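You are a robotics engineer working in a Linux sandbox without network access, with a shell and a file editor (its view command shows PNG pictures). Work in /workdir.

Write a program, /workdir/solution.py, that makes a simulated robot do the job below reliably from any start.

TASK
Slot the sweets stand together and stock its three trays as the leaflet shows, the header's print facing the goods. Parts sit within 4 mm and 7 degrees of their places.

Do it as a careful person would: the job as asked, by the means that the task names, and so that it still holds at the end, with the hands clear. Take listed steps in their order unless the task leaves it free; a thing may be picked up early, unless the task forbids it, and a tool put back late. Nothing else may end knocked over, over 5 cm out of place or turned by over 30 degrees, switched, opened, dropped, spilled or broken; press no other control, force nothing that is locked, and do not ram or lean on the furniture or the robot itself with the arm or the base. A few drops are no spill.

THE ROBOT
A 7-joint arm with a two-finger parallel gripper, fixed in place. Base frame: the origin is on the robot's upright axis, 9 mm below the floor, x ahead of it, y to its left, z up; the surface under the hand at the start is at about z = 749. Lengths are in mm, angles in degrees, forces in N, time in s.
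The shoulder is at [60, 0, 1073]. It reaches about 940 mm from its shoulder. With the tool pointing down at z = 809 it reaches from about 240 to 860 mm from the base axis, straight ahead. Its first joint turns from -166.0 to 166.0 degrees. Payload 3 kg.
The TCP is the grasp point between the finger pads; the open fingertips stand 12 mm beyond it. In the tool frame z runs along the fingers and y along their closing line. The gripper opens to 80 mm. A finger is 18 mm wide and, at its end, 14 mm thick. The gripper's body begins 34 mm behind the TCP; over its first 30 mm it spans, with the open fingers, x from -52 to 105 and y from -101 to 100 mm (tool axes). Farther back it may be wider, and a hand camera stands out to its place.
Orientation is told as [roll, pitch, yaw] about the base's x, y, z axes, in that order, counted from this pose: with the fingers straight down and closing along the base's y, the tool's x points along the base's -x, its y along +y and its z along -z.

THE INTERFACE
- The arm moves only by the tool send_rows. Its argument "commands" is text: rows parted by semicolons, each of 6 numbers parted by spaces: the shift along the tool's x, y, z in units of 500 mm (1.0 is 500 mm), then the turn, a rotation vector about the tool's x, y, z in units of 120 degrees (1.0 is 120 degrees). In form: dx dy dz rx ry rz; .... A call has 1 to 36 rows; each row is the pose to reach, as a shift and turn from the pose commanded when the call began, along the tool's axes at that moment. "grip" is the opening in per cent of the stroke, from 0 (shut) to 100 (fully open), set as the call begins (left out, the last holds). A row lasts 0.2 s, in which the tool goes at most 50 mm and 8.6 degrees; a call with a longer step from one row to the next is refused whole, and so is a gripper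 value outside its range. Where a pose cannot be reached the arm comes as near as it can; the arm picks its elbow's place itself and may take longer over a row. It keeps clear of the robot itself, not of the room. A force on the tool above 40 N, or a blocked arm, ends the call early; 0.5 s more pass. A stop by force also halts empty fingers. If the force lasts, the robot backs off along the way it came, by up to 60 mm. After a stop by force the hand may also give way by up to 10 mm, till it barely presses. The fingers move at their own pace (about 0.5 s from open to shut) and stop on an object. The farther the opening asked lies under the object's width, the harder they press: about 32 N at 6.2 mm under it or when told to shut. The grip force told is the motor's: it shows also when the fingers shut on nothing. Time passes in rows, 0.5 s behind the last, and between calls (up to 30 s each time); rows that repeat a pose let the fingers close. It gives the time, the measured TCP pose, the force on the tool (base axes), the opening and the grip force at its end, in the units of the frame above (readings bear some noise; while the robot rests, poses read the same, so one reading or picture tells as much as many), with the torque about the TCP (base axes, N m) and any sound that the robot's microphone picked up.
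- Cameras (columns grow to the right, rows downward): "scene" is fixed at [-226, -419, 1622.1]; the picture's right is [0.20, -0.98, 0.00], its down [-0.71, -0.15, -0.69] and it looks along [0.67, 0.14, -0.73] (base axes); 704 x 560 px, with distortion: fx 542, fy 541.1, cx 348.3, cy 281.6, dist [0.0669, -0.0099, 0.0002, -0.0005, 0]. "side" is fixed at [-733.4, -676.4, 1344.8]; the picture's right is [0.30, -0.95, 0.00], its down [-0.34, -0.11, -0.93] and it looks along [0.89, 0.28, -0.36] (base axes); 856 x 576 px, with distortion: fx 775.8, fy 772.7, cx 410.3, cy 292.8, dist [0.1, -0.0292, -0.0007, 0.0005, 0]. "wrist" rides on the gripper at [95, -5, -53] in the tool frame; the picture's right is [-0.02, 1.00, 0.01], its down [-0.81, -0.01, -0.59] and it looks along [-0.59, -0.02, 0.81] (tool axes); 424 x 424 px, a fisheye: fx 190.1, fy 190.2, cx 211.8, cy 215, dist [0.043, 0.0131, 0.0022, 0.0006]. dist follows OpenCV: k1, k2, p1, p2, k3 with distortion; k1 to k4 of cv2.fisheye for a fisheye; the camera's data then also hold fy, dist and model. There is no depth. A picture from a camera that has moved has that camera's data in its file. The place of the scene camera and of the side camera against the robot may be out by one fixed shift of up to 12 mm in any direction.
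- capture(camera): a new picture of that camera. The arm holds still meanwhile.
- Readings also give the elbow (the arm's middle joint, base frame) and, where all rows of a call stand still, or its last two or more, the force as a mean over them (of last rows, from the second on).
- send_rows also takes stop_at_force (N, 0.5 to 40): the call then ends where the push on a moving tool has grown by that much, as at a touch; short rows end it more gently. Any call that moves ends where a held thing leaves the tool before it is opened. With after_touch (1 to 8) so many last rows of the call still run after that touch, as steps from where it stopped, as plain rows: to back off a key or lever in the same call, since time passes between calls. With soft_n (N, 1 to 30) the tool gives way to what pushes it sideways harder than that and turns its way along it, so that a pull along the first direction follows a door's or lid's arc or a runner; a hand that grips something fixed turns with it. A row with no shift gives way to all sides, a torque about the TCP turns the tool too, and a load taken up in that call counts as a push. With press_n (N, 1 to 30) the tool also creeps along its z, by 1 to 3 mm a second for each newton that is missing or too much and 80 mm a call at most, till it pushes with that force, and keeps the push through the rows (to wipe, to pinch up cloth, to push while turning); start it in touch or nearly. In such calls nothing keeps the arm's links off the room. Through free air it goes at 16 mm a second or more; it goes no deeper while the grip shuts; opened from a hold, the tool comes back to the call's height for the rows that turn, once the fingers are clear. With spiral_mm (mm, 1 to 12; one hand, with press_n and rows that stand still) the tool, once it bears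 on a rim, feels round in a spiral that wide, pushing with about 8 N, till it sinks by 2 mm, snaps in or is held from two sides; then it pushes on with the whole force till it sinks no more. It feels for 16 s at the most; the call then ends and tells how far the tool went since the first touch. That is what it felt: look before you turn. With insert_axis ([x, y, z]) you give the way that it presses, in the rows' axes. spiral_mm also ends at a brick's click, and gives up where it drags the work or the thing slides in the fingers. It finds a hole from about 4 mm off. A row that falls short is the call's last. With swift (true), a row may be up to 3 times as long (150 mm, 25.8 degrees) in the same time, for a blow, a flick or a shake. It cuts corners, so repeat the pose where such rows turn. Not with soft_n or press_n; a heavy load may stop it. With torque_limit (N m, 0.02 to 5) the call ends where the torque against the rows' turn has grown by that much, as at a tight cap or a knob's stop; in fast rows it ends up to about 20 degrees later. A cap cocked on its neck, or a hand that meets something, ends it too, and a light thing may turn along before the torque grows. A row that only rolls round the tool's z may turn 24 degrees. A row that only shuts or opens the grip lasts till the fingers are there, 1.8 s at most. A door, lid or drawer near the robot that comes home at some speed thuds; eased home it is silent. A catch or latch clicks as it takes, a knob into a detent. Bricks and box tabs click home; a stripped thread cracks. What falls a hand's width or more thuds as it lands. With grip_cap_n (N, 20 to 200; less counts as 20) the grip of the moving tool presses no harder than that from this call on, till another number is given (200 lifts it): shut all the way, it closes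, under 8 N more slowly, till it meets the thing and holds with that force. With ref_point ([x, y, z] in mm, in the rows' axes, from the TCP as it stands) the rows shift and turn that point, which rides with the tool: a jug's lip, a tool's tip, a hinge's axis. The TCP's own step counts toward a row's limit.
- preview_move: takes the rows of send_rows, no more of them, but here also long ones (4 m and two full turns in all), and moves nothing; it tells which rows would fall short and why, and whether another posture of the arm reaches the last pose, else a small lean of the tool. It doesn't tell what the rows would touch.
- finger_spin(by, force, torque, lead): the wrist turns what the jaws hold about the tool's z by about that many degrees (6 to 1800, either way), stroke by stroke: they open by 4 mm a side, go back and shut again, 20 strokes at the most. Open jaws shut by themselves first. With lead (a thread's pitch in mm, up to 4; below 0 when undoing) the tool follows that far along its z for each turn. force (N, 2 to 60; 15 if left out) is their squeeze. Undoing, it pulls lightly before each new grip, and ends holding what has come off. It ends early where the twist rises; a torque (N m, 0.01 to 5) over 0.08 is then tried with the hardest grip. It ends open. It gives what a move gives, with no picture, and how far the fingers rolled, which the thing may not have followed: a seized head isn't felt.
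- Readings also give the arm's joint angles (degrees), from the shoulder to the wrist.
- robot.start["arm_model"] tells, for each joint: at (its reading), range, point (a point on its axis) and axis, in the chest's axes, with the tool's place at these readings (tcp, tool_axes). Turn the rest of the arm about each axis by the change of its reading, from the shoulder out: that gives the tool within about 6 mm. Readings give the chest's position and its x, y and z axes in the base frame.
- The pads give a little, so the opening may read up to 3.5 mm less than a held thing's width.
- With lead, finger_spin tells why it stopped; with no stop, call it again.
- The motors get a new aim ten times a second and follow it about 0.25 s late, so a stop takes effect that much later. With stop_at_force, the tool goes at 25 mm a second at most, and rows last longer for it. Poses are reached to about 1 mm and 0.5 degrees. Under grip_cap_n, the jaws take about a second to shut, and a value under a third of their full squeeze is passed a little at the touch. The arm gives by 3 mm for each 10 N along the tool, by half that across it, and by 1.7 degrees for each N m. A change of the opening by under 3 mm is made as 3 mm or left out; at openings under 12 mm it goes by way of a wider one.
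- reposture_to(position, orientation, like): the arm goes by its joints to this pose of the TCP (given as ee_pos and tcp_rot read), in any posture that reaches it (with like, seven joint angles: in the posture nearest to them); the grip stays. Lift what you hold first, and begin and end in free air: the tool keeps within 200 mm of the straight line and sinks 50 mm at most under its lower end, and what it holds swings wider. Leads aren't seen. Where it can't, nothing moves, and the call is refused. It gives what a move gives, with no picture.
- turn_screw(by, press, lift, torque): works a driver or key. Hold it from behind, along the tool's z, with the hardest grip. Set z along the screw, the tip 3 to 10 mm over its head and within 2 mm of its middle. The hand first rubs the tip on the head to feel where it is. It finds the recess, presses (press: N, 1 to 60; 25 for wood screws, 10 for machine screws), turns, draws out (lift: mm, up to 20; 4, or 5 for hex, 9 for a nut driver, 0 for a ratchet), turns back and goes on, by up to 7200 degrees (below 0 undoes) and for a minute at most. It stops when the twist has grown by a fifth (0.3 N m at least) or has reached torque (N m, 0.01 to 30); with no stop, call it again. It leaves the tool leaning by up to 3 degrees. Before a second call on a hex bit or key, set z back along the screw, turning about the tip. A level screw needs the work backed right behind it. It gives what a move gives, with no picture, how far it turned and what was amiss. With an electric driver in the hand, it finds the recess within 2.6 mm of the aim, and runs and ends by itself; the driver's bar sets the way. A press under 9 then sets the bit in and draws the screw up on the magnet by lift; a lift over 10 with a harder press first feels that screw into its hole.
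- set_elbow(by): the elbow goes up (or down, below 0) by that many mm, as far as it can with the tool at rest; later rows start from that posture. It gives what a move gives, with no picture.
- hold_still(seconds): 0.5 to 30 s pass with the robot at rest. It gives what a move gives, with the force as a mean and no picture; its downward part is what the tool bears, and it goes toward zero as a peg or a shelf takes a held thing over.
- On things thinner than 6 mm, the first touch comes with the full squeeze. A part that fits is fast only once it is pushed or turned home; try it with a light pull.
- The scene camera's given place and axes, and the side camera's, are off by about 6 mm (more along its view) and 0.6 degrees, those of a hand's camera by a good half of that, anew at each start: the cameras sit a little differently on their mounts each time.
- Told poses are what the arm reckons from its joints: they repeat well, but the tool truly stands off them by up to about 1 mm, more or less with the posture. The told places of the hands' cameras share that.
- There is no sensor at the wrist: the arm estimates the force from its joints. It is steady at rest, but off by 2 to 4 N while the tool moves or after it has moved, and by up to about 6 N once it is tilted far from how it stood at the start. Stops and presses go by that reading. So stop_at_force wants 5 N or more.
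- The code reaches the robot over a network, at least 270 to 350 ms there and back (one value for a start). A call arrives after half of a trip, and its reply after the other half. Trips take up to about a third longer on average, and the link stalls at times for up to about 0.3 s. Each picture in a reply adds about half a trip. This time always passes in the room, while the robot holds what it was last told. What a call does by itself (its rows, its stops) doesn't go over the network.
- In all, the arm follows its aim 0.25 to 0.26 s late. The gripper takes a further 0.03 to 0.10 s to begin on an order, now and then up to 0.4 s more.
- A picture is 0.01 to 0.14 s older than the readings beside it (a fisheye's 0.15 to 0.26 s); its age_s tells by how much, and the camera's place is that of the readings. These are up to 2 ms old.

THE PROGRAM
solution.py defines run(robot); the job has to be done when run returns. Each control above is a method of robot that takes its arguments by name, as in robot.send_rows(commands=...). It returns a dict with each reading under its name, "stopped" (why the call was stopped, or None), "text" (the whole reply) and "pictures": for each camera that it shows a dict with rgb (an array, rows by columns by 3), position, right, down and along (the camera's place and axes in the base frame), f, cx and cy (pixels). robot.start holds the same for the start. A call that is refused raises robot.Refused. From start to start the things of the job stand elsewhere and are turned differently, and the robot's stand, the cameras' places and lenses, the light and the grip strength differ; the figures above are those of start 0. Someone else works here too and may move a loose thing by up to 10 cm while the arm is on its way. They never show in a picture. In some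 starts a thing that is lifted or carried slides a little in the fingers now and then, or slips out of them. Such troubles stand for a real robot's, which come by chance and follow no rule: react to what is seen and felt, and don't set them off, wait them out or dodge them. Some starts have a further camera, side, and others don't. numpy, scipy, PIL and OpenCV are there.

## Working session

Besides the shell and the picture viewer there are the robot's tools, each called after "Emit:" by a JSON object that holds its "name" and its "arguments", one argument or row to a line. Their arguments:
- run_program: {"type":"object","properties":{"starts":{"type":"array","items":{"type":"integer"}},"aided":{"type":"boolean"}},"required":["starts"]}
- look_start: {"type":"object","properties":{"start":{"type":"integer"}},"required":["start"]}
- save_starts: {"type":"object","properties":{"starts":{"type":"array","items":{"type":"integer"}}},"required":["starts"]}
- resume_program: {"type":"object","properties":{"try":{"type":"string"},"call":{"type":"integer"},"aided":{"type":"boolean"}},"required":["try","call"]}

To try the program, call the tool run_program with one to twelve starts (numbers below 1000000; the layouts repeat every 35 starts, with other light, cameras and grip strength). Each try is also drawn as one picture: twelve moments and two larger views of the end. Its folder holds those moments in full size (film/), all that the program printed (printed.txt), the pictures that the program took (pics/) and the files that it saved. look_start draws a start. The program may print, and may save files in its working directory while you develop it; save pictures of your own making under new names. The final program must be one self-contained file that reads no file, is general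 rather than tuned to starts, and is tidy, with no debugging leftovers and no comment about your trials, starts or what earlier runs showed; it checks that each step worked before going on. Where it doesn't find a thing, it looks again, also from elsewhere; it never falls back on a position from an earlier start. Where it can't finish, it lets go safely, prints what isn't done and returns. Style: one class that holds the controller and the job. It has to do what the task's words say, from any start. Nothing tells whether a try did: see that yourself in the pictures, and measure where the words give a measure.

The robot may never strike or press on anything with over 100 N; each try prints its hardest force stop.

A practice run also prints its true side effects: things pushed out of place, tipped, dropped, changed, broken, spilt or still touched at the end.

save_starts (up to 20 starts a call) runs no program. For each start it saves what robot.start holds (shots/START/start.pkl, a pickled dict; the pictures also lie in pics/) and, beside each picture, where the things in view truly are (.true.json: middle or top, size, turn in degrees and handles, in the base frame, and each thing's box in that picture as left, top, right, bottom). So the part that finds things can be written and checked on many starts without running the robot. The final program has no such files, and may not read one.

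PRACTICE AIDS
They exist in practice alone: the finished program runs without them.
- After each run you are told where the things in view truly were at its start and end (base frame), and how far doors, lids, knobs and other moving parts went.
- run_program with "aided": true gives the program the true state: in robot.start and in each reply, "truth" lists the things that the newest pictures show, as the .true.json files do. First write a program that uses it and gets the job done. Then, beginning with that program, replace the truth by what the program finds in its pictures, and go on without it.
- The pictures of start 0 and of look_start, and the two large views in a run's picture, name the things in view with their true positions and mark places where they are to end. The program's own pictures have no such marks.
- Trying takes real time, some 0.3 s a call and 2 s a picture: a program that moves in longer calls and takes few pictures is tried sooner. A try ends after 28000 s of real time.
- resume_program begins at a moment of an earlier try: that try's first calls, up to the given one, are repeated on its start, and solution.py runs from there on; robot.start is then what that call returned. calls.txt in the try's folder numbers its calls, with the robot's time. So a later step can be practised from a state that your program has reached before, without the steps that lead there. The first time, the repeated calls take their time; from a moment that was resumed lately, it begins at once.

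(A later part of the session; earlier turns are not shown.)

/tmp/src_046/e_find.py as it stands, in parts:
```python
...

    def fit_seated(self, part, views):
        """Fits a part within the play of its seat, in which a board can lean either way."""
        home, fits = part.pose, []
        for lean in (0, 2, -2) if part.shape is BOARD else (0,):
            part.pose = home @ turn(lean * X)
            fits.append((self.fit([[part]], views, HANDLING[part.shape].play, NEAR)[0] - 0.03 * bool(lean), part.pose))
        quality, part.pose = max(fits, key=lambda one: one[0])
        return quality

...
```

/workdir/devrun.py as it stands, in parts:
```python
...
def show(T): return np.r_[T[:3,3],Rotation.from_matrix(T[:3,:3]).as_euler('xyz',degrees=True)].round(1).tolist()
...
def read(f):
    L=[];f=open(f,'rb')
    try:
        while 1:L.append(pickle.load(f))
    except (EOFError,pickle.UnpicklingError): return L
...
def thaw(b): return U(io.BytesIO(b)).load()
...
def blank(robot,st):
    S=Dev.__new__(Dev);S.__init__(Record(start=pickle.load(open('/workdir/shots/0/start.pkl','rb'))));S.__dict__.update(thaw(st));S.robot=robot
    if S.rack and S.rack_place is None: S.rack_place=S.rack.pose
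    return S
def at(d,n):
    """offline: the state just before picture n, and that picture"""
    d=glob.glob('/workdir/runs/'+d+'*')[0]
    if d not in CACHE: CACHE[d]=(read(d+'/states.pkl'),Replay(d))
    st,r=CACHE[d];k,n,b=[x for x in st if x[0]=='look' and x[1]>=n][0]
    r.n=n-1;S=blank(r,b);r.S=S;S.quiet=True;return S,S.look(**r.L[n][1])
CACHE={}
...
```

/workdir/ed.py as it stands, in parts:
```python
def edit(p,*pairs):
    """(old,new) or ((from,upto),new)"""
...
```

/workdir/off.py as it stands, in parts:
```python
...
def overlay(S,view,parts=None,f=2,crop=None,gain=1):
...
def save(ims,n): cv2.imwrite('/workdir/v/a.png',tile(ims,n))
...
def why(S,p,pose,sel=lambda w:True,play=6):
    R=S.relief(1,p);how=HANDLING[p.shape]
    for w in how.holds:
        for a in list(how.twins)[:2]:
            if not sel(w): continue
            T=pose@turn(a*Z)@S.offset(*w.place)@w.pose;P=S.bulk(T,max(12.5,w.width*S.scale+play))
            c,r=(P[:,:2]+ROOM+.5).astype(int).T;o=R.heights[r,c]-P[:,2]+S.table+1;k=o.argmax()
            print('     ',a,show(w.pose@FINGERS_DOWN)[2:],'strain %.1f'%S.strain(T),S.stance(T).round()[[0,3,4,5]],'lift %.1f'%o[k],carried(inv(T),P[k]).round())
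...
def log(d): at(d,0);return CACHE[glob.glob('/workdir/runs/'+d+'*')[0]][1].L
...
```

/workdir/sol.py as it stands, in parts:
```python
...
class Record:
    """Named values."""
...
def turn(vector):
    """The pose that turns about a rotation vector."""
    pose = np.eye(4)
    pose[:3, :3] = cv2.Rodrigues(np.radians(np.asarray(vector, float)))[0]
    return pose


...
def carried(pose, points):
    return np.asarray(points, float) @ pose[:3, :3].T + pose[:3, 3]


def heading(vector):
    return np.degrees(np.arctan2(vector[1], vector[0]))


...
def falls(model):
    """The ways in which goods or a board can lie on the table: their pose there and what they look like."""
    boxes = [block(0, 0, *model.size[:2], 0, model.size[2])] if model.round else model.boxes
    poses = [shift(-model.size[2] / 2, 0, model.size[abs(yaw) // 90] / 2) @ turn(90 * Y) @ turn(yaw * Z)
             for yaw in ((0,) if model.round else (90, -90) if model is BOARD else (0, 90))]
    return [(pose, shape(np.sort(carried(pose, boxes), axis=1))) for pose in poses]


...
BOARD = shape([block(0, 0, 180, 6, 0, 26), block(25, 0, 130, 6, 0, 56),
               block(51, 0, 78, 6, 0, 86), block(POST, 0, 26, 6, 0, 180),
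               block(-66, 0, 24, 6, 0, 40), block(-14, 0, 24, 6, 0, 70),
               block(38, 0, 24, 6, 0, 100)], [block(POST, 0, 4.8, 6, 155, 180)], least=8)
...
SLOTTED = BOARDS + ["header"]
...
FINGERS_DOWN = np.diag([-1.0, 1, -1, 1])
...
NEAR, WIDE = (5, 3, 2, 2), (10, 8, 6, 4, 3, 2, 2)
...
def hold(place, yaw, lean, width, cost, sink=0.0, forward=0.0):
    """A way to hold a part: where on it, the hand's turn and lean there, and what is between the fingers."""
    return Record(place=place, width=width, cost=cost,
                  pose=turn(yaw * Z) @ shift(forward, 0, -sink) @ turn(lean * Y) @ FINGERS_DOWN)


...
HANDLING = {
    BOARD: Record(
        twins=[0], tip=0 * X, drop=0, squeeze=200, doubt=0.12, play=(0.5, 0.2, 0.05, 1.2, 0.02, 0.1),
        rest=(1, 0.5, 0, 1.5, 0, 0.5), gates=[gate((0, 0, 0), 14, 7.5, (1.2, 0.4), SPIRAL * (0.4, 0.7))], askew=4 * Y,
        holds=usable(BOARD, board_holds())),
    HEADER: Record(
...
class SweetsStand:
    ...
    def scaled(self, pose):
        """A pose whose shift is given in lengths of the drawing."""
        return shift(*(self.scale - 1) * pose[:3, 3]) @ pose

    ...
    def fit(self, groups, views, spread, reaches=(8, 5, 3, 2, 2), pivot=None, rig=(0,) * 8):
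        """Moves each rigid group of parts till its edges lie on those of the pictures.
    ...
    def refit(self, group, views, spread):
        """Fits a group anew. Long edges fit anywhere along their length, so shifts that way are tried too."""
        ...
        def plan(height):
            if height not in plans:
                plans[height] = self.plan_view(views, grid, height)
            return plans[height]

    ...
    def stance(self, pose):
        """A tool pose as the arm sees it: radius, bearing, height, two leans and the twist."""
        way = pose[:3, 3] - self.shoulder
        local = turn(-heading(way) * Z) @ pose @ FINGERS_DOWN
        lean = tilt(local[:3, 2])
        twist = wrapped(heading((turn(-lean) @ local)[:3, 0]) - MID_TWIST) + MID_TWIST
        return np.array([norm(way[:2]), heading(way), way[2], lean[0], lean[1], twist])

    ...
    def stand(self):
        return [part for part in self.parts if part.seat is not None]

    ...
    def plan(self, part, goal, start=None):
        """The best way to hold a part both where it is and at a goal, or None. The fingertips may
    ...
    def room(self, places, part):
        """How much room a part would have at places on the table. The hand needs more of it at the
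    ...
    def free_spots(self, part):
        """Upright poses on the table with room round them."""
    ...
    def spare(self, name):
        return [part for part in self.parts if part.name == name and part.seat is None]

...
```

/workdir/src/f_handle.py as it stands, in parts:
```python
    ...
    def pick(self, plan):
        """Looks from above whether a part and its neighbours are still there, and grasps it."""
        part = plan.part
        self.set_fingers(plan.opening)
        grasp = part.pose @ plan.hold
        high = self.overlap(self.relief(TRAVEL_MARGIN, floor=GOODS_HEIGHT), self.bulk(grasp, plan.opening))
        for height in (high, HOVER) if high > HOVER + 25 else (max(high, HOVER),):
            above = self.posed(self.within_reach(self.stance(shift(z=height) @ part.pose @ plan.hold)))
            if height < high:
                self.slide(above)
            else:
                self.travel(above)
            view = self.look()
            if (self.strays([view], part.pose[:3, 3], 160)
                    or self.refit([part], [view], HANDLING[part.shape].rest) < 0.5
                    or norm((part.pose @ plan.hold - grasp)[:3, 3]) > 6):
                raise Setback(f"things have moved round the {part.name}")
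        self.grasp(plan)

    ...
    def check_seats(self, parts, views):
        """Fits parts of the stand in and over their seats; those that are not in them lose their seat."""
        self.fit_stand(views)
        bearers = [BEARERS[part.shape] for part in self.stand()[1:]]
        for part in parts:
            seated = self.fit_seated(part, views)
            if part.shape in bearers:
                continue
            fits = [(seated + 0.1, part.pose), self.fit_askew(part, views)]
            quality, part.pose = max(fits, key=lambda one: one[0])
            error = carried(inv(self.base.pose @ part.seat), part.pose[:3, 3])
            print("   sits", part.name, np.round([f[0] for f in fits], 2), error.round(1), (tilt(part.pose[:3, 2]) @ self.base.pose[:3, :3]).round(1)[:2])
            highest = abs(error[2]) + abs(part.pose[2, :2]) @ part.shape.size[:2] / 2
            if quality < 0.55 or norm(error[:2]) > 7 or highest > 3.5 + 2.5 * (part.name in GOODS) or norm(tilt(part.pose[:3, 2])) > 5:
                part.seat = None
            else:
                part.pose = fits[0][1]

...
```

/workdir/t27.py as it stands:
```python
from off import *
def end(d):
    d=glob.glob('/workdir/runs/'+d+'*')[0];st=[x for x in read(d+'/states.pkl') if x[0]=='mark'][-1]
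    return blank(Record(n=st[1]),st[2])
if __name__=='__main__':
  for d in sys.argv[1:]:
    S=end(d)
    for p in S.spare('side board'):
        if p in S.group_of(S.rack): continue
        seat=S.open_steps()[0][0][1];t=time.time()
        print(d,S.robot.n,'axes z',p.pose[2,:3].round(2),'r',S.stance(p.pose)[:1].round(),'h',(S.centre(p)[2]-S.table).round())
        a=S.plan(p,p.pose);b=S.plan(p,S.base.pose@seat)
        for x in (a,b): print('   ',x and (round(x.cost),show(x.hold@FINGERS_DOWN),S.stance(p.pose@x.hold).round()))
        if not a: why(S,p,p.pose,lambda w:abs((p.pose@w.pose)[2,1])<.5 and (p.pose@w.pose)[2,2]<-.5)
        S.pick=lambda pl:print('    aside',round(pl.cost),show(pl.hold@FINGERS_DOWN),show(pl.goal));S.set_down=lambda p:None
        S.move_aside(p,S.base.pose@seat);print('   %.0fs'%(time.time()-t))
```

View /workdir/v/a.png

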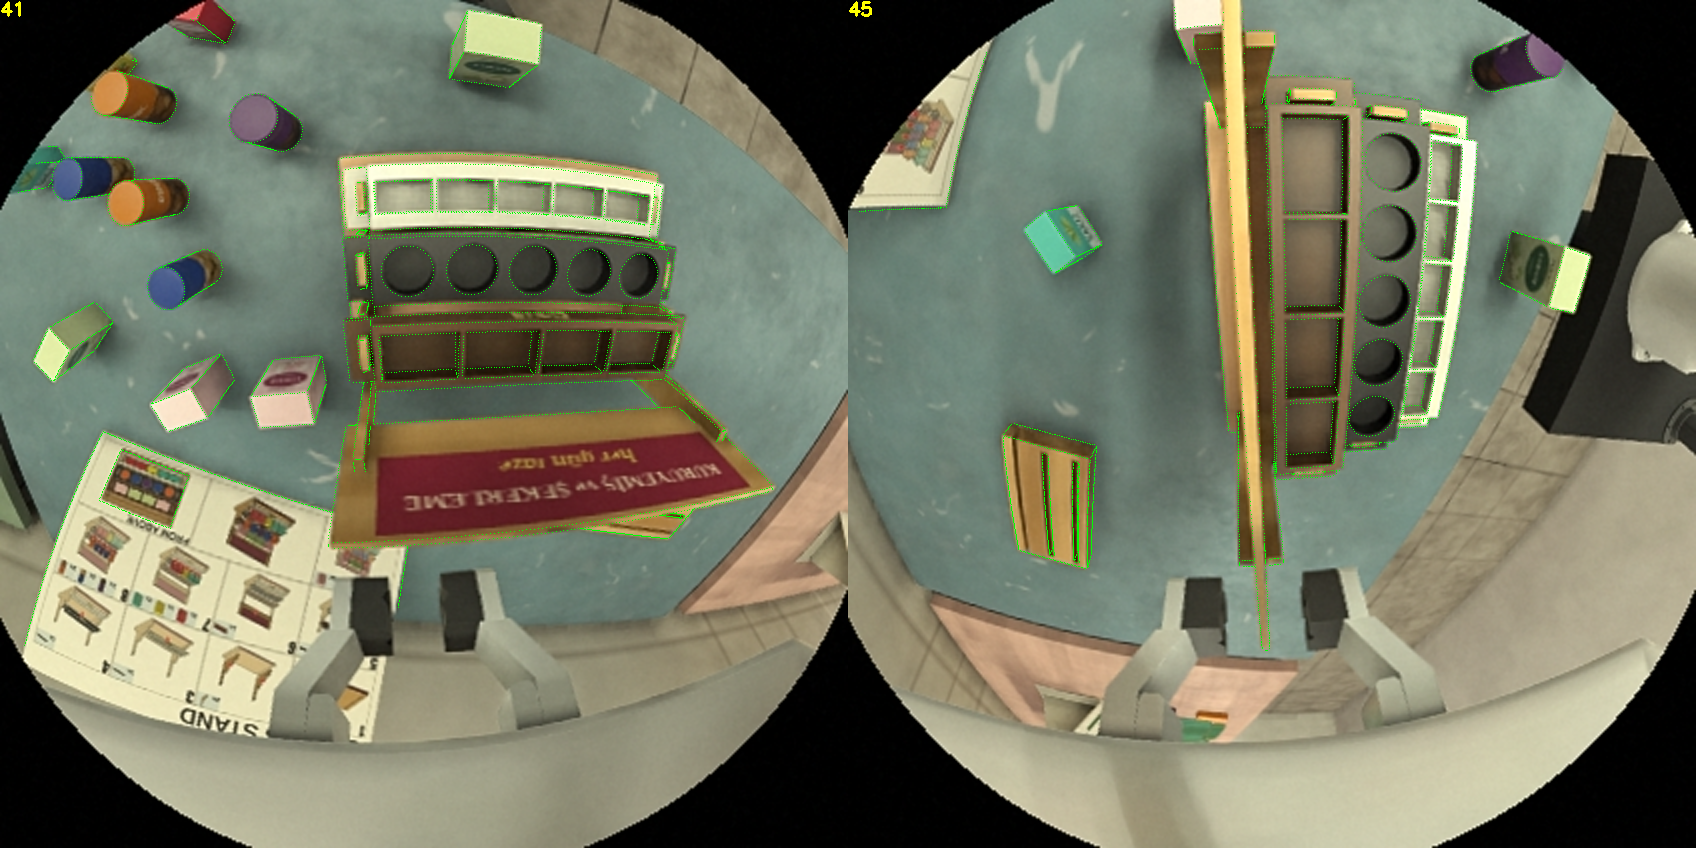

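```bash
cd /workdir && python3 - <<'E'
from ed import edit
edit('src/e_find.py',
(('    def fit_seated(self, part, views):','        quality, part.pose = max(fits'),
'''    def fit_resting(self, part, views, spread):
        """Fits a part where it rests. In their slots, the boards and the header can lean either way."""
        home, fits = part.pose, []
        for lean in (0, 2, -2) if part.name in SLOTTED else (0,):
            part.pose = home @ turn(lean * (X if part.shape is BOARD else Y))
            fits.append((self.fit([[part]], views, spread, NEAR)[0] - 0.03 * bool(lean), part.pose))
'''))
edit('src/f_handle.py',
('self.refit([part], [view], HANDLING[part.shape].rest) < 0.5','self.fit_resting(part, [view], HANDLING[part.shape].rest) < 0.5'),
('self.fit_seated(part, views)','self.fit_resting(part, views, HANDLING[part.shape].play)'))
E
sh build.sh; cat > t32.py <<'E'
from off import *
import re
for f in sorted(glob.glob('runs/0[1-5]*/out.txt')):
    t=open(f).read()
    if 'slipped' not in t: continue
    d=f[:-8];L=read(d+'/log.pkl');st=read(d+'/states.pkl')
    names=re.findall(r'the (.*) slipped',t);k=0
    for n,(m,kw,o) in enumerate(L):
        if 'left the tool' in o.get('text',''):
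            s=thaw([x for x in st if x[1]<=n][-1][2]);p=np.array(o['ee_pos'])
            g=max(i for i in range(n) if L[i][1].get('grip')==0)
            print(d[5:],names[k:k+1],'call +%d'%(n-g),'dt %.1f'%(o['t']-L[g][2]['t']),'up %d'%(p[2]-L[g][2]['ee_pos'][2]),'along %d'%norm((p-L[g][2]['ee_pos'])[:2]),'in base',carried(inv(s['base'].pose),p).round());k+=1
E
python3 t32.py
```

```text
018_start8 ['rose pack'] call +2 dt 3.6 up 88 along 32 in base [ 169. -304.  104.]
018_start8 ['pistachio pack'] call +2 dt 5.6 up 90 along 74 in base [-42. 174. 153.]
018_start8 ['{part.name}'] call +2 dt 7.7 up 90 along 251 in base [ 27. 216. 169.]
019_start13 ['rose pack'] call +2 dt 5.4 up 88 along 245 in base [ -68. -300.  158.]
019_start14 ['mint pack'] call +2 dt 6.0 up 203 along 300 in base [ 113. -169.  257.]
019_start8 ['pistachio pack'] call +1 dt 1.7 up 24 along 0 in base [125. 449. 103.]Traceback (most recent call last):
  File "/workdir/t32.py", line 10, in <module>
    s=thaw([x for x in st if x[1]<=n][-1][2]);p=np.array(o['ee_pos'])
           ~~~~~~~~~~~~~~~~~~~~~~~~~~^^^^
IndexError: list index out of range
```

```bash
cd /workdir && sed -i 's/if x\[1\]<=n\]\[-1\]/if x[1]<=n or x is st[0]][-1]/; s/0\[1-5\]/0[2-5]/' t32.py && python3 t32.py
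```

```text
Traceback (most recent call last):
  File "/workdir/t32.py", line 11, in <module>
    g=max(i for i in range(n) if L[i][1].get('grip')==0)
ValueError: max() iterable argument is empty
```

```bash
cd /workdir && sed -i "s/if 'left the tool' in o.get('text',''):/if n and 'left the tool' in o.get('text',''):/" t32.py && python3 t32.py
```

```text
021_start14 ['rose pack'] call +1 dt 1.7 up 88 along 11 in base [  57. -282.  145.]
021_start14 ['peanut tube'] call +2 dt 5.6 up 227 along 212 in base [ 120. -112.  286.]
022_start21 ['raisin tube'] call +2 dt 6.6 up 89 along 290 in base [-127.  237.  148.]
022_start21 ['hazelnut tube'] call +2 dt 4.5 up 90 along 113 in base [ 34. 245. 151.]
022_start21 ['pistachio pack'] call +2 dt 3.8 up 88 along 22 in base [-147. -100.  164.]
022_start21 ['pistachio pack'] call +1 dt 2.2 up 25 along 0 in base [ 30. 371. 100.]
022_start24 ['side board'] call +2 dt 3.5 up 85 along 8 in base [141. 280. 177.]
022_start24 ['hazelnut tube'] call +2 dt 5.6 up 205 along 225 in base [  83. -196.  267.]
026_start27 ['white tray'] call +2 dt 3.7 up 88 along 13 in base [-142.  176.  103.]
026_start27 ['cherry pack'] call +2 dt 3.9 up 87 along 30 in base [ -84. -237.  140.]
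026_start33 ['brown tray'] call +2 dt 3.8 up 161 along 41 in base [ 54. 279. 177.]
030_start185 ['peanut tube'] call +2 dt 3.1 up 33 along 0 in base [  14. -362.   96.]
030_start187 ['header'] call +2 dt 3.5 up 83 along 34 in base [-206. -183.  172.]
030_start188 ['lemon pack'] call +1 dt 1.9 up 25 along 0 in base [-296. -239.   77.]
030_start188 ['rose pack'] call +1 dt 2.2 up 24 along 0 in base [-231. -477.   99.]
030_start189 ['mint pack'] call +2 dt 4.4 up 90 along 110 in base [ 159. -354.  144.]
030_start219 ['mint pack'] call +2 dt 3.7 up 87 along 60 in base [ 107. -367.  144.]
034_start20 ['mint pack'] call +1 dt 5.2 up 86 along 390 in base [-180. -299.  129.]
041_start14 ['peanut tube'] call +2 dt 3.7 up 88 along 15 in base [ 192. -299.  155.]
041_start14 ['raisin tube'] call +2 dt 4.1 up 89 along 36 in base [ -82. -237.  147.]
041_start14 ['hazelnut tube'] call +2 dt 3.9 up 87 along 44 in base [-238.  228.  145.]
041_start14 ['pistachio pack'] call +2 dt 3.8 up 89 along 6 in base [198.  12. 166.]
041_start21 ['header'] call +1 dt 2.2 up 24 along 1 in base [-160. -343.  117.]
041_start21 ['pistachio pack'] call +1 dt 2.1 up 88 along 59 in base [-121. -158.  144.]
041_start21 ['pistachio pack'] call +1 dt 1.8 up 124 along 11 in base [-207.  -77.  156.]
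041_start27 ['lemon pack'] call +1 dt 1.8 up 23 along 0 in base [-191. -492.   75.]
041_start27 ['raisin tube'] call +1 dt 2.2 up 24 along 0 in base [-158. -168.   88.]
041_start27 ['rose pack'] call +2 dt 6.7 up 107 along 407 in base [ -38. -163.  178.]
041_start27 ['pistachio pack'] call +15 dt 34.7 up 240 along 497 in base [ 33.  31. 315.]
```

```bash
cd /workdir && for s in 21 2 27 5; do echo "#### $s"; grep -E "^==|Setback|GONE|FOUND .*\[.+\]|ASIDE|LET GO|fallen|out \[|Not done|stops so far" runs/041_start$s/out.txt | sed 's/np.float64//g' | awk '/^==/{l=$0;next}{if(l)print l;l="";print}' | cut -c1-135 | head -44; done
```

```text
#### 21
== surveyed @41 t=118 cpu=54
ASIDE pistachio pack True
ASIDE cherry pack True
== brown tray @183 t=456 cpu=88
LET GO brown tray 4 15 [140.4, -249.2, 194.9]
Setback: let go
FOUND True [('brown tray', [274.0, 348.8, 748.8, 0.0, 0.0, 13.7])]
== header @232 t=560 cpu=103
Setback: the header slipped out
== mint pack @314 t=773 cpu=143
LET GO mint pack 7 11 [-10.4, 135.7, 156.1]
Setback: let go
FOUND True [('mint pack', [472.1, -16.1, 759.5, 126.8, 89.3, 62.1])]
== mint pack @400 t=966 cpu=155
ASIDE mint pack False
ASIDE peanut tube True
== mint pack @415 t=1005 cpu=158
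ASIDE mint pack False
   out [ 427.   -6. -289.   21.   12.  121.] [  6. -70.] 20.0
FOUND True [('mint pack', [478.8, -85.9, 759.0, 129.4, 89.5, 64.4])]
== mint pack @440 t=1069 cpu=161
ASIDE mint pack False
ASIDE hazelnut tube True
== mint pack @452 t=1107 cpu=172
ASIDE mint pack False
ASIDE hazelnut tube True
== mint pack @464 t=1140 cpu=181
ASIDE mint pack False
ASIDE hazelnut tube True
== mint pack @476 t=1173 cpu=191
ASIDE mint pack False
ASIDE hazelnut tube True
== mint pack @488 t=1205 cpu=200
ASIDE mint pack False
ASIDE hazelnut tube True
== mint pack @500 t=1239 cpu=212
ASIDE mint pack False
ASIDE hazelnut tube True
== mint pack @512 t=1274 cpu=223
ASIDE mint pack False
ASIDE hazelnut tube True
== mint pack @524 t=1308 cpu=234
ASIDE mint pack False
ASIDE hazelnut tube True
#### 2
== black tray @127 t=317 cpu=70
LET GO black tray 17 18 [-15.0, 23.8, 116.8]
Setback: let go
   fallen [('black tray', (0.91))]
== cherry pack @325 t=765 cpu=122
LET GO cherry pack 4 17 [-72.1, -290.6, 87.8]
Setback: let go
FOUND True [('cherry pack', [290.9, -275.1, 736.5, 0.0, 0.0, 86.3])]
== hazelnut tube @380 t=885 cpu=127
LET GO hazelnut tube 18 25 [52.2, -84.4, 236.3]
Setback: let go
   fallen []
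   fallen [('hazelnut tube', (0.89)), ('hazelnut tube', (0.9))]
   fallen []
== peanut tube @554 t=1315 cpu=214
Setback: something is in the place of the peanut tube
== peanut tube @627 t=1500 cpu=263
Setback: something is in the place of the peanut tube
== peanut tube @700 t=1695 cpu=316
  !712 [0.3, -2.1, 5.4] ['stops so far: 1, the hardest at 44 N', 'stopped in row 2: the force on the tool passed its limit at 44 N (the
  !713 [-0.1, -2.6, 4.8] ['stops so far: 1, the hardest at 44 N', 'stopped in row 2: F']
Setback: something is in the place of the peanut tube
  !763 [0.6, -1.0, 3.7] ['stops so far: 2, the hardest at 44 N', 'stopped in row 17: the force on the tool passed its limit at 40 N (th
== peanut tube @771 t=1871 cpu=365
  !782 [-0.7, -0.8, 4.2] ['stops so far: 3, the hardest at 44 N', 'stopped in row 2: the force on the tool passed its limit at 42 N (th
  !783 [-0.4, -1.8, 1.2] ['stops so far: 3, the hardest at 44 N', 'stopped in row 2: F']
  !784 [-0.3, -1.8, 1.0] ['stops so far: 3, the hardest at 44 N', 'stopped in row 2: F']
Setback: something is in the place of the peanut tube
  !835 [0.4, -2.2, 1.3] ['stops so far: 3, the hardest at 44 N', 'stopped in row 17: F']
== peanut tube @843 t=2054 cpu=420
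  !857 [-0.4, 0.2, 2.3] ['stops so far: 4, the hardest at 51 N', 'stopped in row 2: the force on the tool passed its limit at 51 N (the
  !858 [-0.1, -0.4, 1.9] ['stops so far: 4, the hardest at 51 N', 'stopped in row 2: F']
Setback: something is in the place of the peanut tube
  !908 [-1.4, -1.4, -0.1] ['stops so far: 4, the hardest at 51 N', 'stopped in row 16: F']
== rose pack @917 t=2250 cpu=476
  !931 [0.2, -1.1, 0.2] ['stops so far: 4, the hardest at 51 N', 'stopped in row 5: F']
== pistachio pack @978 t=2388 cpu=485
  !988 [-0.1, -1.8, 1.9] ['stops so far: 4, the hardest at 51 N', 'stopped in row 14: F']
ASIDE pistachio pack True
== peanut tube @1008 t=2463 cpu=490
LET GO peanut tube 25 27 [-15.9, -63.3, 129.8]
Setback: let go
FOUND False [('peanut tube', [217.1, -47.1, 752.2, -0.1, 89.7, -13.7])]
   fallen [('hazelnut tube', (0.87))]
#### 27
== surveyed @41 t=118 cpu=48
ASIDE pistachio pack True
== brown tray @187 t=448 cpu=86
LET GO brown tray 24 31 [60.9, 82.7, 189.1]
Setback: let go
   fallen [('brown tray', (0.94)), ('brown tray', (0.82))]
== lemon pack @347 t=822 cpu=135
Setback: the lemon pack slipped out
FOUND True [('lemon pack', [797.1, 207.0, 747.0, 0.0, 0.0, 85.5])]
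== lemon pack @364 t=860 cpu=136
LET GO lemon pack 18 22 [-54.2, -93.0, 101.6]
Setback: let go
   fallen [('lemon pack', (0.96))]
== raisin tube @497 t=1147 cpu=167
Setback: the raisin tube slipped out
FOUND True [('raisin tube', [500.7, 343.3, 747.0, 0.0, 0.0, 0.0])]
== peanut tube @532 t=1228 cpu=180
LET GO peanut tube 5 26 [53.7, -162.6, 119.7]
Setback: let go
FOUND True [('peanut tube', [568.3, 531.0, 763.4, -179.5, 89.6, 108.2])]
== peanut tube @581 t=1336 cpu=187
ASIDE peanut tube False
ASIDE pistachio pack True
== peanut tube @594 t=1371 cpu=189
ASIDE peanut tube True
== rose pack @627 t=1451 cpu=198
LET GO rose pack 29 33 [12.9, 11.0, 154.3]
Setback: let go
   fallen [('rose pack', (0.98))]
== rose pack @677 t=1578 cpu=218
Setback: the rose pack slipped out
FOUND True [('rose pack', [556.7, 432.0, 747.0, 0.0, 0.0, 52.9])]
== pistachio pack @717 t=1678 cpu=227
Setback: something is in the place of the pistachio pack
== pistachio pack @752 t=1766 cpu=242
Setback: something is in the place of the pistachio pack
== pistachio pack @788 t=1865 cpu=258
Setback: something is in the place of the pistachio pack
Setback: the pistachio pack slipped out
FOUND True [('pistachio pack', [314.9, 350.2, 770.6, 89.9, 0.0, 97.0])]
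== pistachio pack @829 t=1974 cpu=270
Setback: something is in the place of the pistachio pack
== pistachio pack @867 t=2074 cpu=285
Setback: something is in the place of the pistachio pack
#### 5
== side board @41 t=118 cpu=60
Setback: the side board does not sit right
== brown tray @200 t=497 cpu=101
GONE [('brown tray', [484.0, 350.0])] 206
Setback: things have moved round the brown tray
GONE [('brown tray', [484.0, 350.0])] 216
FOUND True [('brown tray', [437.3, 318.4, 736.7, 0.0, 0.0, 161.5])]
== brown tray @216 t=532 cpu=107
LET GO brown tray 13 14 [37.4, -23.8, 195.9]
Setback: let go
   fallen [('brown tray', (0.88))]
== header @282 t=680 cpu=138
Setback: things have moved round the header
== mint pack @346 t=832 cpu=153
LET GO mint pack 13 16 [-3.7, -12.4, 168.2]
Setback: let go
   fallen [('mint pack', (0.91)), ('mint pack', (0.91))]
   fallen [('mint pack', (0.89)), ('mint pack', (0.89))]
   fallen [('mint pack', (0.89)), ('mint pack', (0.89))]
== mint pack @520 t=1248 cpu=231
Setback: cannot get hold of the mint pack
   fallen [('mint pack', (0.86)), ('mint pack', (0.86))]
   fallen [('mint pack', (0.86)), ('mint pack', (0.87))]
   fallen [('mint pack', (0.92)), ('mint pack', (0.92))]
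== mint pack @624 t=1494 cpu=309
Setback: cannot get hold of the mint pack
   fallen [('mint pack', (0.91)), ('mint pack', (0.91))]
   fallen [('mint pack', (0.89)), ('mint pack', (0.89))]
   fallen [('mint pack', (0.91)), ('mint pack', (0.91))]
== mint pack @730 t=1750 cpu=380
Setback: cannot get hold of the mint pack
   fallen [('mint pack', (0.92)), ('mint pack', (0.92))]
   fallen [('mint pack', (0.89)), ('mint pack', (0.9))]
   fallen [('mint pack', (0.9)), ('mint pack', (0.91))]
== mint pack @834 t=1995 cpu=445
Setback: cannot get hold of the mint pack
   fallen [('mint pack', (0.91)), ('mint pack', (0.91))]
   fallen [('mint pack', (0.88)), ('mint pack', (0.88))]
   fallen [('mint pack', (0.91)), ('mint pack', (0.91))]
== mint pack @938 t=2246 cpu=519
Setback: cannot get hold of the mint pack
   fallen [('mint pack', (0.92)), ('mint pack', (0.91))]
   fallen [('mint pack', (0.89)), ('mint pack', (0.9))]
   fallen [('mint pack', (0.91)), ('mint pack', (0.91))]
```

```bash
cd /workdir && python3 - <<'E'
from off import *
ims=[]
for d,n in [('041_start21',385),('041_start21',428),('041_start2',470),('041_start27',665),('041_start5',375),('041_start2',1100)]:
    S,v=at(d,n);ims.append(cv2.resize(overlay(S,v,f=2),None,fx=.7,fy=.7,interpolation=cv2.INTER_AREA))
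save(ims,3)
E
```

```text
Traceback (most recent call last):
  File "<stdin>", line 4, in <module>
  File "/workdir/devrun.py", line 101, in at
    st,r=CACHE[d];k,n,b=[x for x in st if x[0]=='look' and x[1]>=n][0]
                        ~~~~~~~~~~~~~~~~~~~~~~~~~~~~~~~~~~~~~~~~~~~^^^
IndexError: list index out of range
```

View /workdir/v/a.png

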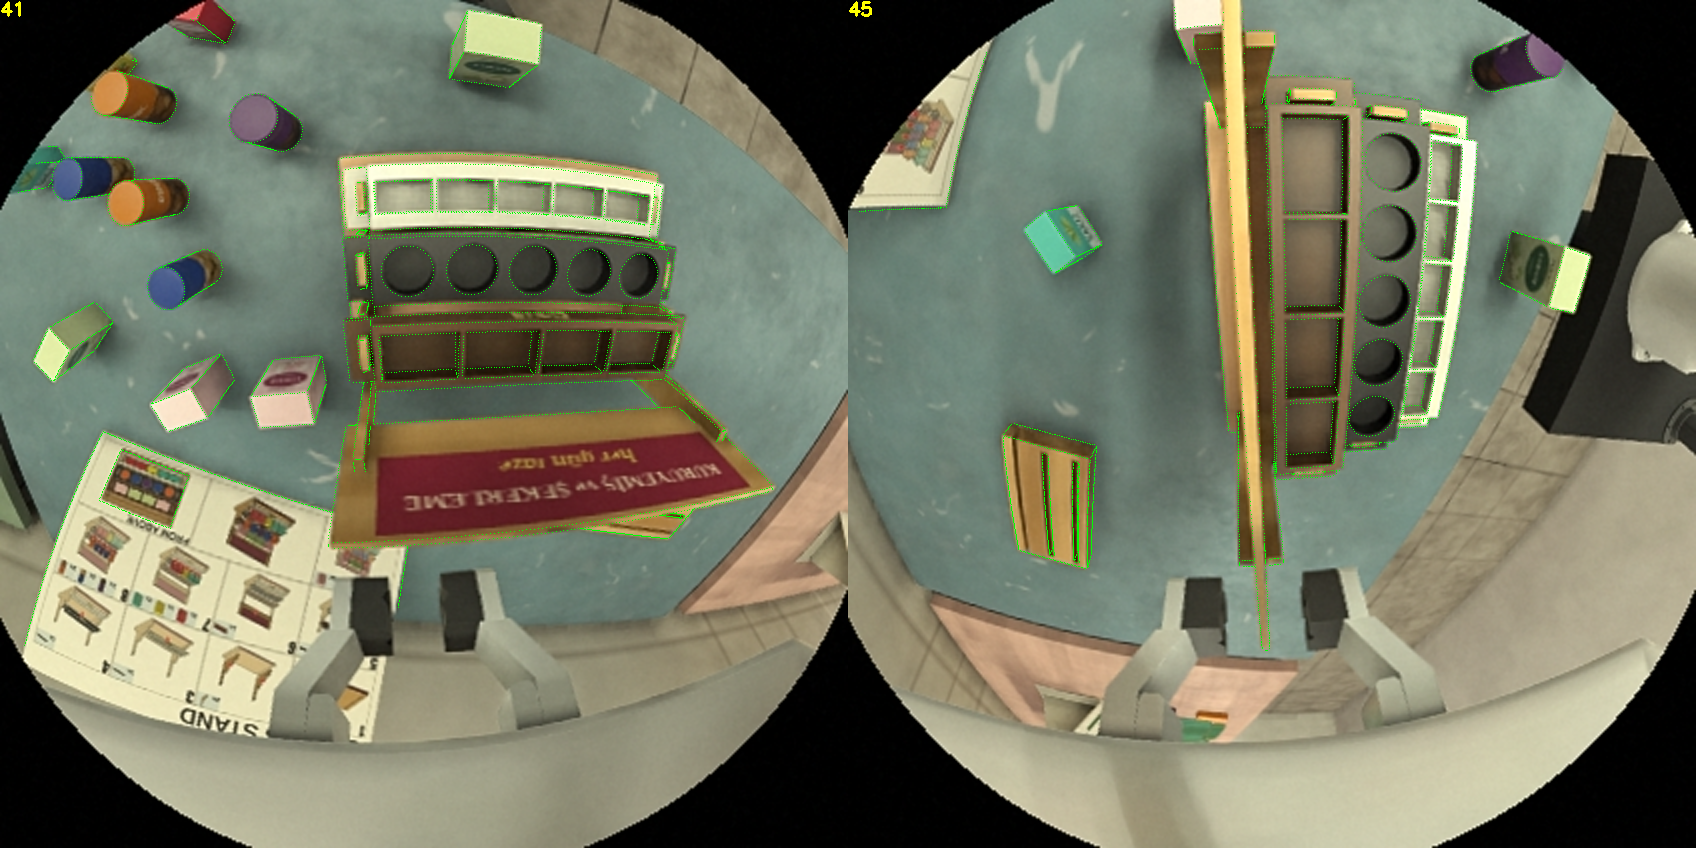

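```bash
cd /workdir && python3 - <<'E'
from off import *
ims=[]
for d,n in [('041_start21',428),('041_start2',397),('041_start27',706),('041_start5',360)]:
    S,v=at(d,n);ims.append(cv2.resize(overlay(S,v,f=2,crop=(50,0,374,330)),None,fx=.7,fy=.7,interpolation=cv2.INTER_AREA))
save(ims,4)
def mark(d,n):
    at(d,0);return blank(Record(n=n),[x for x in CACHE[glob.glob('/workdir/runs/'+d+'*')[0]][0] if x[0]=='mark' and x[1]>=n][0][2])
S=mark('041_start21',452)
p=S.spare('mint pack')[0];print(show(inv(S.base.pose)@p.pose),S.stance(p.pose)[:2])
print([(q.name,carried(inv(S.base.pose),q.pose[:3,3])[:2].round()) for q in S.parts if q.seat is None and norm((q.pose-p.pose)[:2,3])<200])
why(S,p,p.pose,lambda w:abs((p.pose@w.pose)[2,1])<.3 and (p.pose@w.pose)[2,2]<-.7 and w.cost>=15)
E
cat >> off.py <<'E'
def mark(d,n):
    at(d,0);return blank(Record(n=n),[x for x in CACHE[glob.glob('/workdir/runs/'+d+'*')[0]][0] if x[0]=='mark' and x[1]>=n][0][2])
E
```

```text
[45.3, 223.4, 9.6, 129.4, 89.5, -129.3] [428.20731071 -11.55870881]
[('hazelnut tube', array([ 21., 359.])), ('rose pack', array([164., 314.])), ('peanut tube', array([-70., 353.])), ('rose pack', array([107., 413.])), ('mint pack', array([ 45., 223.]))]
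      0 [0.0, 0.0, -90.0, 0.0] strain 1.0 [446.   1.  -0. -50.] lift 73.5 [ 130.   -9. -137.]
      180 [0.0, 0.0, -90.0, 0.0] strain inf [ 446. -176.   34.   28.] lift 498.4 [ 130.   10. -277.]
      0 [0.0, 180.0, -74.0, 180.0] strain 10.6 [446. -12. -10. -50.] lift 170.7 [110. -10. -70.]
      180 [0.0, 180.0, -74.0, 180.0] strain inf [ 446. -129. -101.  127.] lift 480.2 [  86.    7. -292.]
      0 [0.0, 0.0, -74.0, 0.0] strain 2.5 [446.  13.  10. -50.] lift -2.1 [ -9. -36.  12.]
      180 [0.0, 0.0, -74.0, 0.0] strain 4.4 [446. 124. 108. 133.] lift 345.0 [  43.  124. -272.]
      0 [0.0, 180.0, -58.0, 180.0] strain inf [446. -24. -20. -51.] lift 210.7 [110. -10. -65.]
      180 [0.0, 180.0, -58.0, 180.0] strain inf [ 446. -115.  -93.  128.] lift 471.8 [ -12.   12. -285.]
      0 [0.0, 0.0, -58.0, 0.0] strain 2.8 [446.  25.  20. -50.] lift 13.0 [-56.  -5. -86.]
      180 [0.0, 0.0, -58.0, 0.0] strain 4.6 [446. 113.  96. 131.] lift 327.6 [  38.   12. -276.]
      0 [0.0, -90.0, 0.0, 90.0] strain 1.0 [446.   1.  -0.  40.] lift 73.5 [   9.  130. -137.]
      180 [0.0, -90.0, 0.0, 90.0] strain inf [ 446. -176.   34.  118.] lift 498.4 [ -10.  130. -277.]
      0 [0.0, -90.0, -0.0, 106.0] strain 10.6 [446.  11. -12.  40.] lift 64.5 [ -31.  131. -140.]
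      180 [0.0, -90.0, -0.0, 106.0] strain 3.4 [ 446. -107.  124.   42.] lift 500.7 [ -86.  141. -264.]
      0 [0.0, -90.0, 0.0, 74.0] strain 1.8 [446. -10.  12.  40.] lift 47.5 [  52.  143. -152.]
      180 [0.0, -90.0, 0.0, 74.0] strain inf [ 446.  102. -129.   37.] lift 302.3 [ -54.  -34. -255.]
      0 [0.0, -90.0, -0.0, 122.0] strain inf [446.  21. -25.  40.] lift 64.5 [110. -21. -59.]
      180 [0.0, -90.0, -0.0, 122.0] strain 4.1 [446. -95. 113.  41.] lift 388.1 [ -96.  132. -133.]
      0 [0.0, -90.0, 0.0, 58.0] strain 2.1 [446. -20.  25.  40.] lift 22.8 [   9. -102.  -34.]
      180 [0.0, -90.0, 0.0, 58.0] strain inf [ 446.   93. -115.   38.] lift 323.5 [  24.  -20. -281.]
      0 [0.0, -180.0, 90.0, 0.0] strain 1.4 [446.   1.  -0. 130.] lift 73.5 [-130.    9. -137.]
      180 [0.0, -180.0, 90.0, 0.0] strain inf [ 446. -176.   34.  208.] lift 498.4 [-130.  -10. -277.]
      0 [0.0, -0.0, 74.0, 180.0] strain 2.8 [446.  13.  10. 130.] lift 42.5 [110.  16. -47.]
      180 [0.0, -0.0, 74.0, 180.0] strain 4.1 [446. 124. 108. -47.] lift 345.0 [ -43. -124. -272.]
      0 [0.0, -180.0, 74.0, 0.0] strain 11.0 [446. -12. -10. 130.] lift 91.2 [ -96.    7. -149.]
      180 [0.0, -180.0, 74.0, 0.0] strain inf [ 446. -129. -101.  -53.] lift 480.2 [ -86.   -7. -292.]
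      0 [0.0, -0.0, 58.0, 180.0] strain 3.2 [446.  25.  20. 130.] lift 74.9 [110.  16. -47.]
      180 [0.0, -0.0, 58.0, 180.0] strain 4.1 [446. 113.  96. -49.] lift 327.6 [ -38.  -12. -276.]
      0 [0.0, 180.0, 58.0, 0.0] strain inf [446. -24. -20. 129.] lift 99.2 [ -65.    9. -168.]
      180 [0.0, 180.0, 58.0, 0.0] strain inf [ 446. -115.  -93.  -52.] lift 471.8 [  12.  -12. -285.]
      0 [0.0, 90.0, 0.0, -90.0] strain 10.2 [446.   1.  -0. 220.] lift 73.5 [  -9. -130. -137.]
      180 [0.0, 90.0, 0.0, -90.0] strain inf [ 446. -176.   34.  -62.] lift 498.4 [  10. -130. -277.]
      0 [0.0, 90.0, 0.0, -106.0] strain inf [446. -10.  12. 220.] lift 47.5 [ -52. -143. -152.]
      180 [0.0, 90.0, 0.0, -106.0] strain inf [ 446.  102. -129.  217.] lift 302.3 [  54.   34. -255.]
      0 [0.0, 90.0, 0.0, -74.0] strain inf [446.  11. -12. 220.] lift 64.5 [  31. -131. -140.]
      180 [0.0, 90.0, 0.0, -74.0] strain inf [ 446. -107.  124.  222.] lift 500.7 [  86. -141. -264.]
      0 [0.0, 90.0, 0.0, -122.0] strain inf [446. -20.  25. 220.] lift 22.8 [ -9. 102. -34.]
      180 [0.0, 90.0, 0.0, -122.0] strain inf [ 446.   93. -115.  218.] lift 323.5 [ -24.   20. -281.]
      0 [0.0, 90.0, 0.0, -58.0] strain inf [446.  21. -25. 220.] lift 26.0 [  3. 102. -34.]
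      180 [0.0, 90.0, 0.0, -58.0] strain inf [446. -95. 113. 221.] lift 388.1 [  96. -132. -133.]
```

View /workdir/v/a.png

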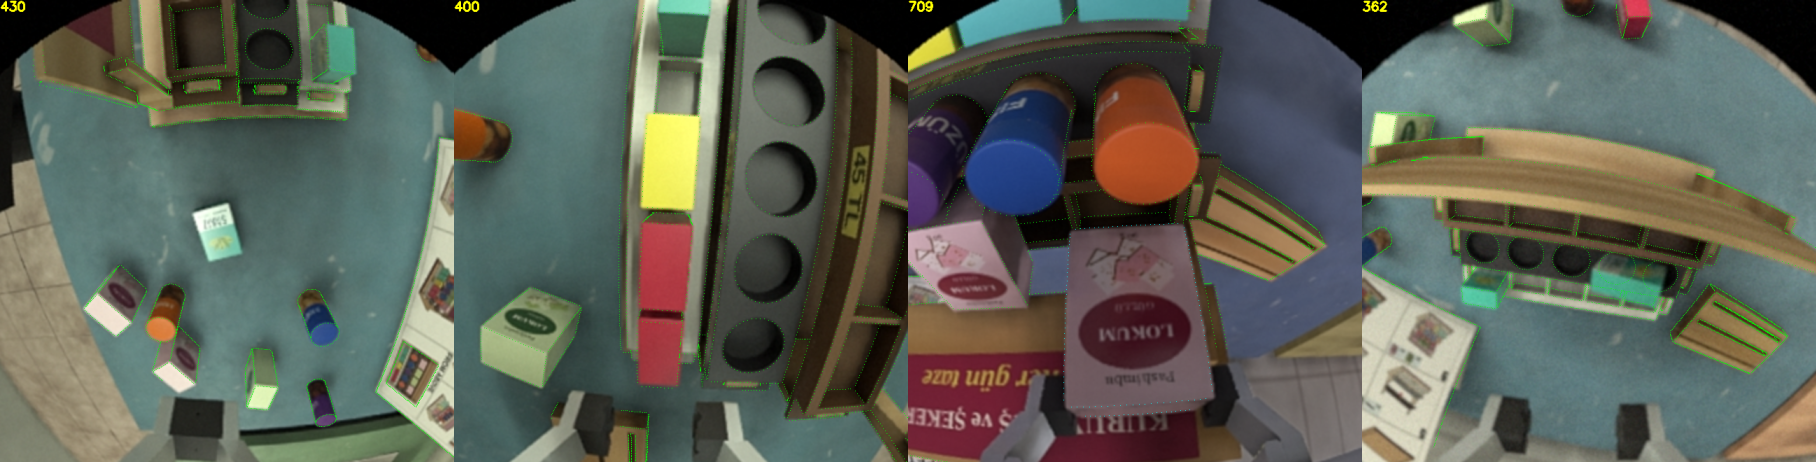

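```bash
cd /workdir && grep -E "^==|LET|Setb" runs/041_start2/out.txt | sed -n 8,22p; python3 - <<'E'
from off import *
S,v=at('041_start2',400)
print([(p.name,carried(inv(S.base.pose),p.pose[:3,3]).round()) for p in S.stand() if p.name in GOODS], carried(inv(S.base.pose),S.eye(v)[:3,3]).round())
ims=[]
for n in [388,394,400,403]:
    S,v=at('041_start2',n);ims.append(cv2.resize(overlay(S,v,f=2,crop=(50,0,374,330)),None,fx=.7,fy=.7,interpolation=cv2.INTER_AREA))
save(ims,4)
E
```

```text
== black tray @167 t=399 cpu=91
== brown tray @192 t=462 cpu=96
== header @219 t=518 cpu=104
== mint pack @267 t=634 cpu=117
== mint pack @286 t=678 cpu=118
== lemon pack @304 t=721 cpu=120
== cherry pack @325 t=765 cpu=122
LET GO cherry pack 4 17 [-72.1, -290.6, 87.8]
Setback: let go
== cherry pack @344 t=805 cpu=124
== cherry pack @362 t=844 cpu=126
== hazelnut tube @380 t=885 cpu=127
LET GO hazelnut tube 18 25 [52.2, -84.4, 236.3]
Setback: let go
== hazelnut tube @497 t=1166 cpu=200
[('mint pack', array([-61.,  85.,  34.])), ('lemon pack', array([-62.,   0.,  34.])), ('cherry pack', array([-61., -44.,  34.])), ('cherry pack', array([-63., -87.,  34.]))] [-57. -11. 204.]
```

View /workdir/v/a.png

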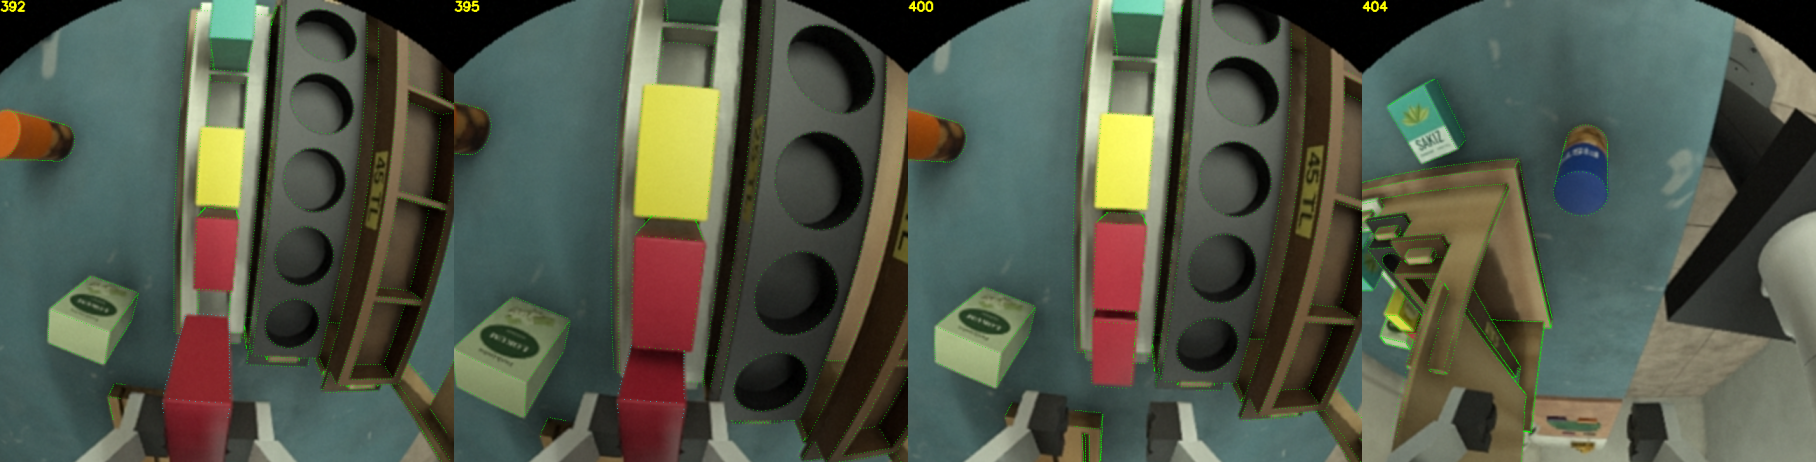

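```bash
cd /workdir && sed -i "s#glob.glob('/workdir/runs/'+d+'\*')\[0\]#sorted(glob.glob('/workdir/runs/'+d+'*'))[0]#g" off.py devrun.py t27.py && tail -4 runs/041_start21/out.txt; grep -E "^==|ASIDE|Setb" runs/041_start21/out.txt | tail -32 | cut -c1-40 | paste - - - -; python3 - <<'E'
from off import *
S=mark('041_start21',452)
p=S.spare('mint pack')[0]
sp=S.free_spots(p)
print([(carried(inv(S.base.pose),s[:3,3])[:2].round(),S.stance(s)[0].round(),S.room(s[None,:2,3],p).round()) for s in sp[::6]])
fall = max((pose @ turn(a * Z) for pose, _ in falls(p.shape) for a in (0, 180)),key=lambda pose: pose[2, :3] @ p.pose[2, :3])
for spot in sp[:6]:
  for a in (0,180):
    st=spot @ turn(a * Z) @ S.scaled(fall);af=spot @ turn(heading(fall[:2, 1]) * Z - 90 * Z)
    x,y=S.plan(p,st),S.plan(p,af,st)
    print(round(heading(st[:3,2])-S.stance(spot)[1]),[z and (show(z.hold@FINGERS_DOWN)[3:],S.stance(z.goal@z.twin@z.hold).round()[3:]) for z in (x,y)])
E
```

```text
   sits mint pack [1.07 0.84] [ 1.9 -0.3 -0. ] [0. 0.]
   print 0.22 0.0
The stand is built and stocked.
== END @939 t=2350 cpu=393
ASIDE hazelnut tube True	== mint pack @524 t=1308 cpu=234	ASIDE mint pack False	ASIDE hazelnut tube True
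== hazelnut tube @536 t=1343 cpu=246	== peanut tube @556 t=1385 cpu=248	== raisin tube @577 t=1440 cpu=253	== peanut tube @595 t=1483 cpu=257
Setback: let go	== peanut tube @625 t=1557 cpu=265	Setback: something is in the place of th	== peanut tube @662 t=1646 cpu=278
== peanut tube @682 t=1698 cpu=281	ASIDE peanut tube False	Setback: the pistachio pack slipped out	== peanut tube @721 t=1797 cpu=292
ASIDE peanut tube True	== peanut tube @735 t=1860 cpu=360	== rose pack @755 t=1902 cpu=362	== pistachio pack @773 t=1943 cpu=364
== pistachio pack @792 t=1986 cpu=367	== pistachio pack @812 t=2033 cpu=370	Setback: the pistachio pack slipped out	== pistachio pack @843 t=2112 cpu=378
ASIDE pistachio pack True	== pistachio pack @857 t=2146 cpu=379	== mint pack @876 t=2190 cpu=382	ASIDE mint pack True
== mint pack @892 t=2239 cpu=383	Setback: let go	== mint pack @912 t=2283 cpu=385	== END @939 t=2350 cpu=393
[(array([ 75., 297.]), np.float64(440.0), array([65.])), (array([-19., 298.]), np.float64(520.0), array([56.])), (array([ 24., 293.]), np.float64(480.0), array([50.]))]
22 [None, None]
202 [None, None]
52 [None, None]
-128 [None, None]
82 [None, None]
-98 [None, None]
112 [None, None]
-68 [None, None]
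142 [None, None]
-38 [None, None]
172 [None, None]
-8 [None, None]
```

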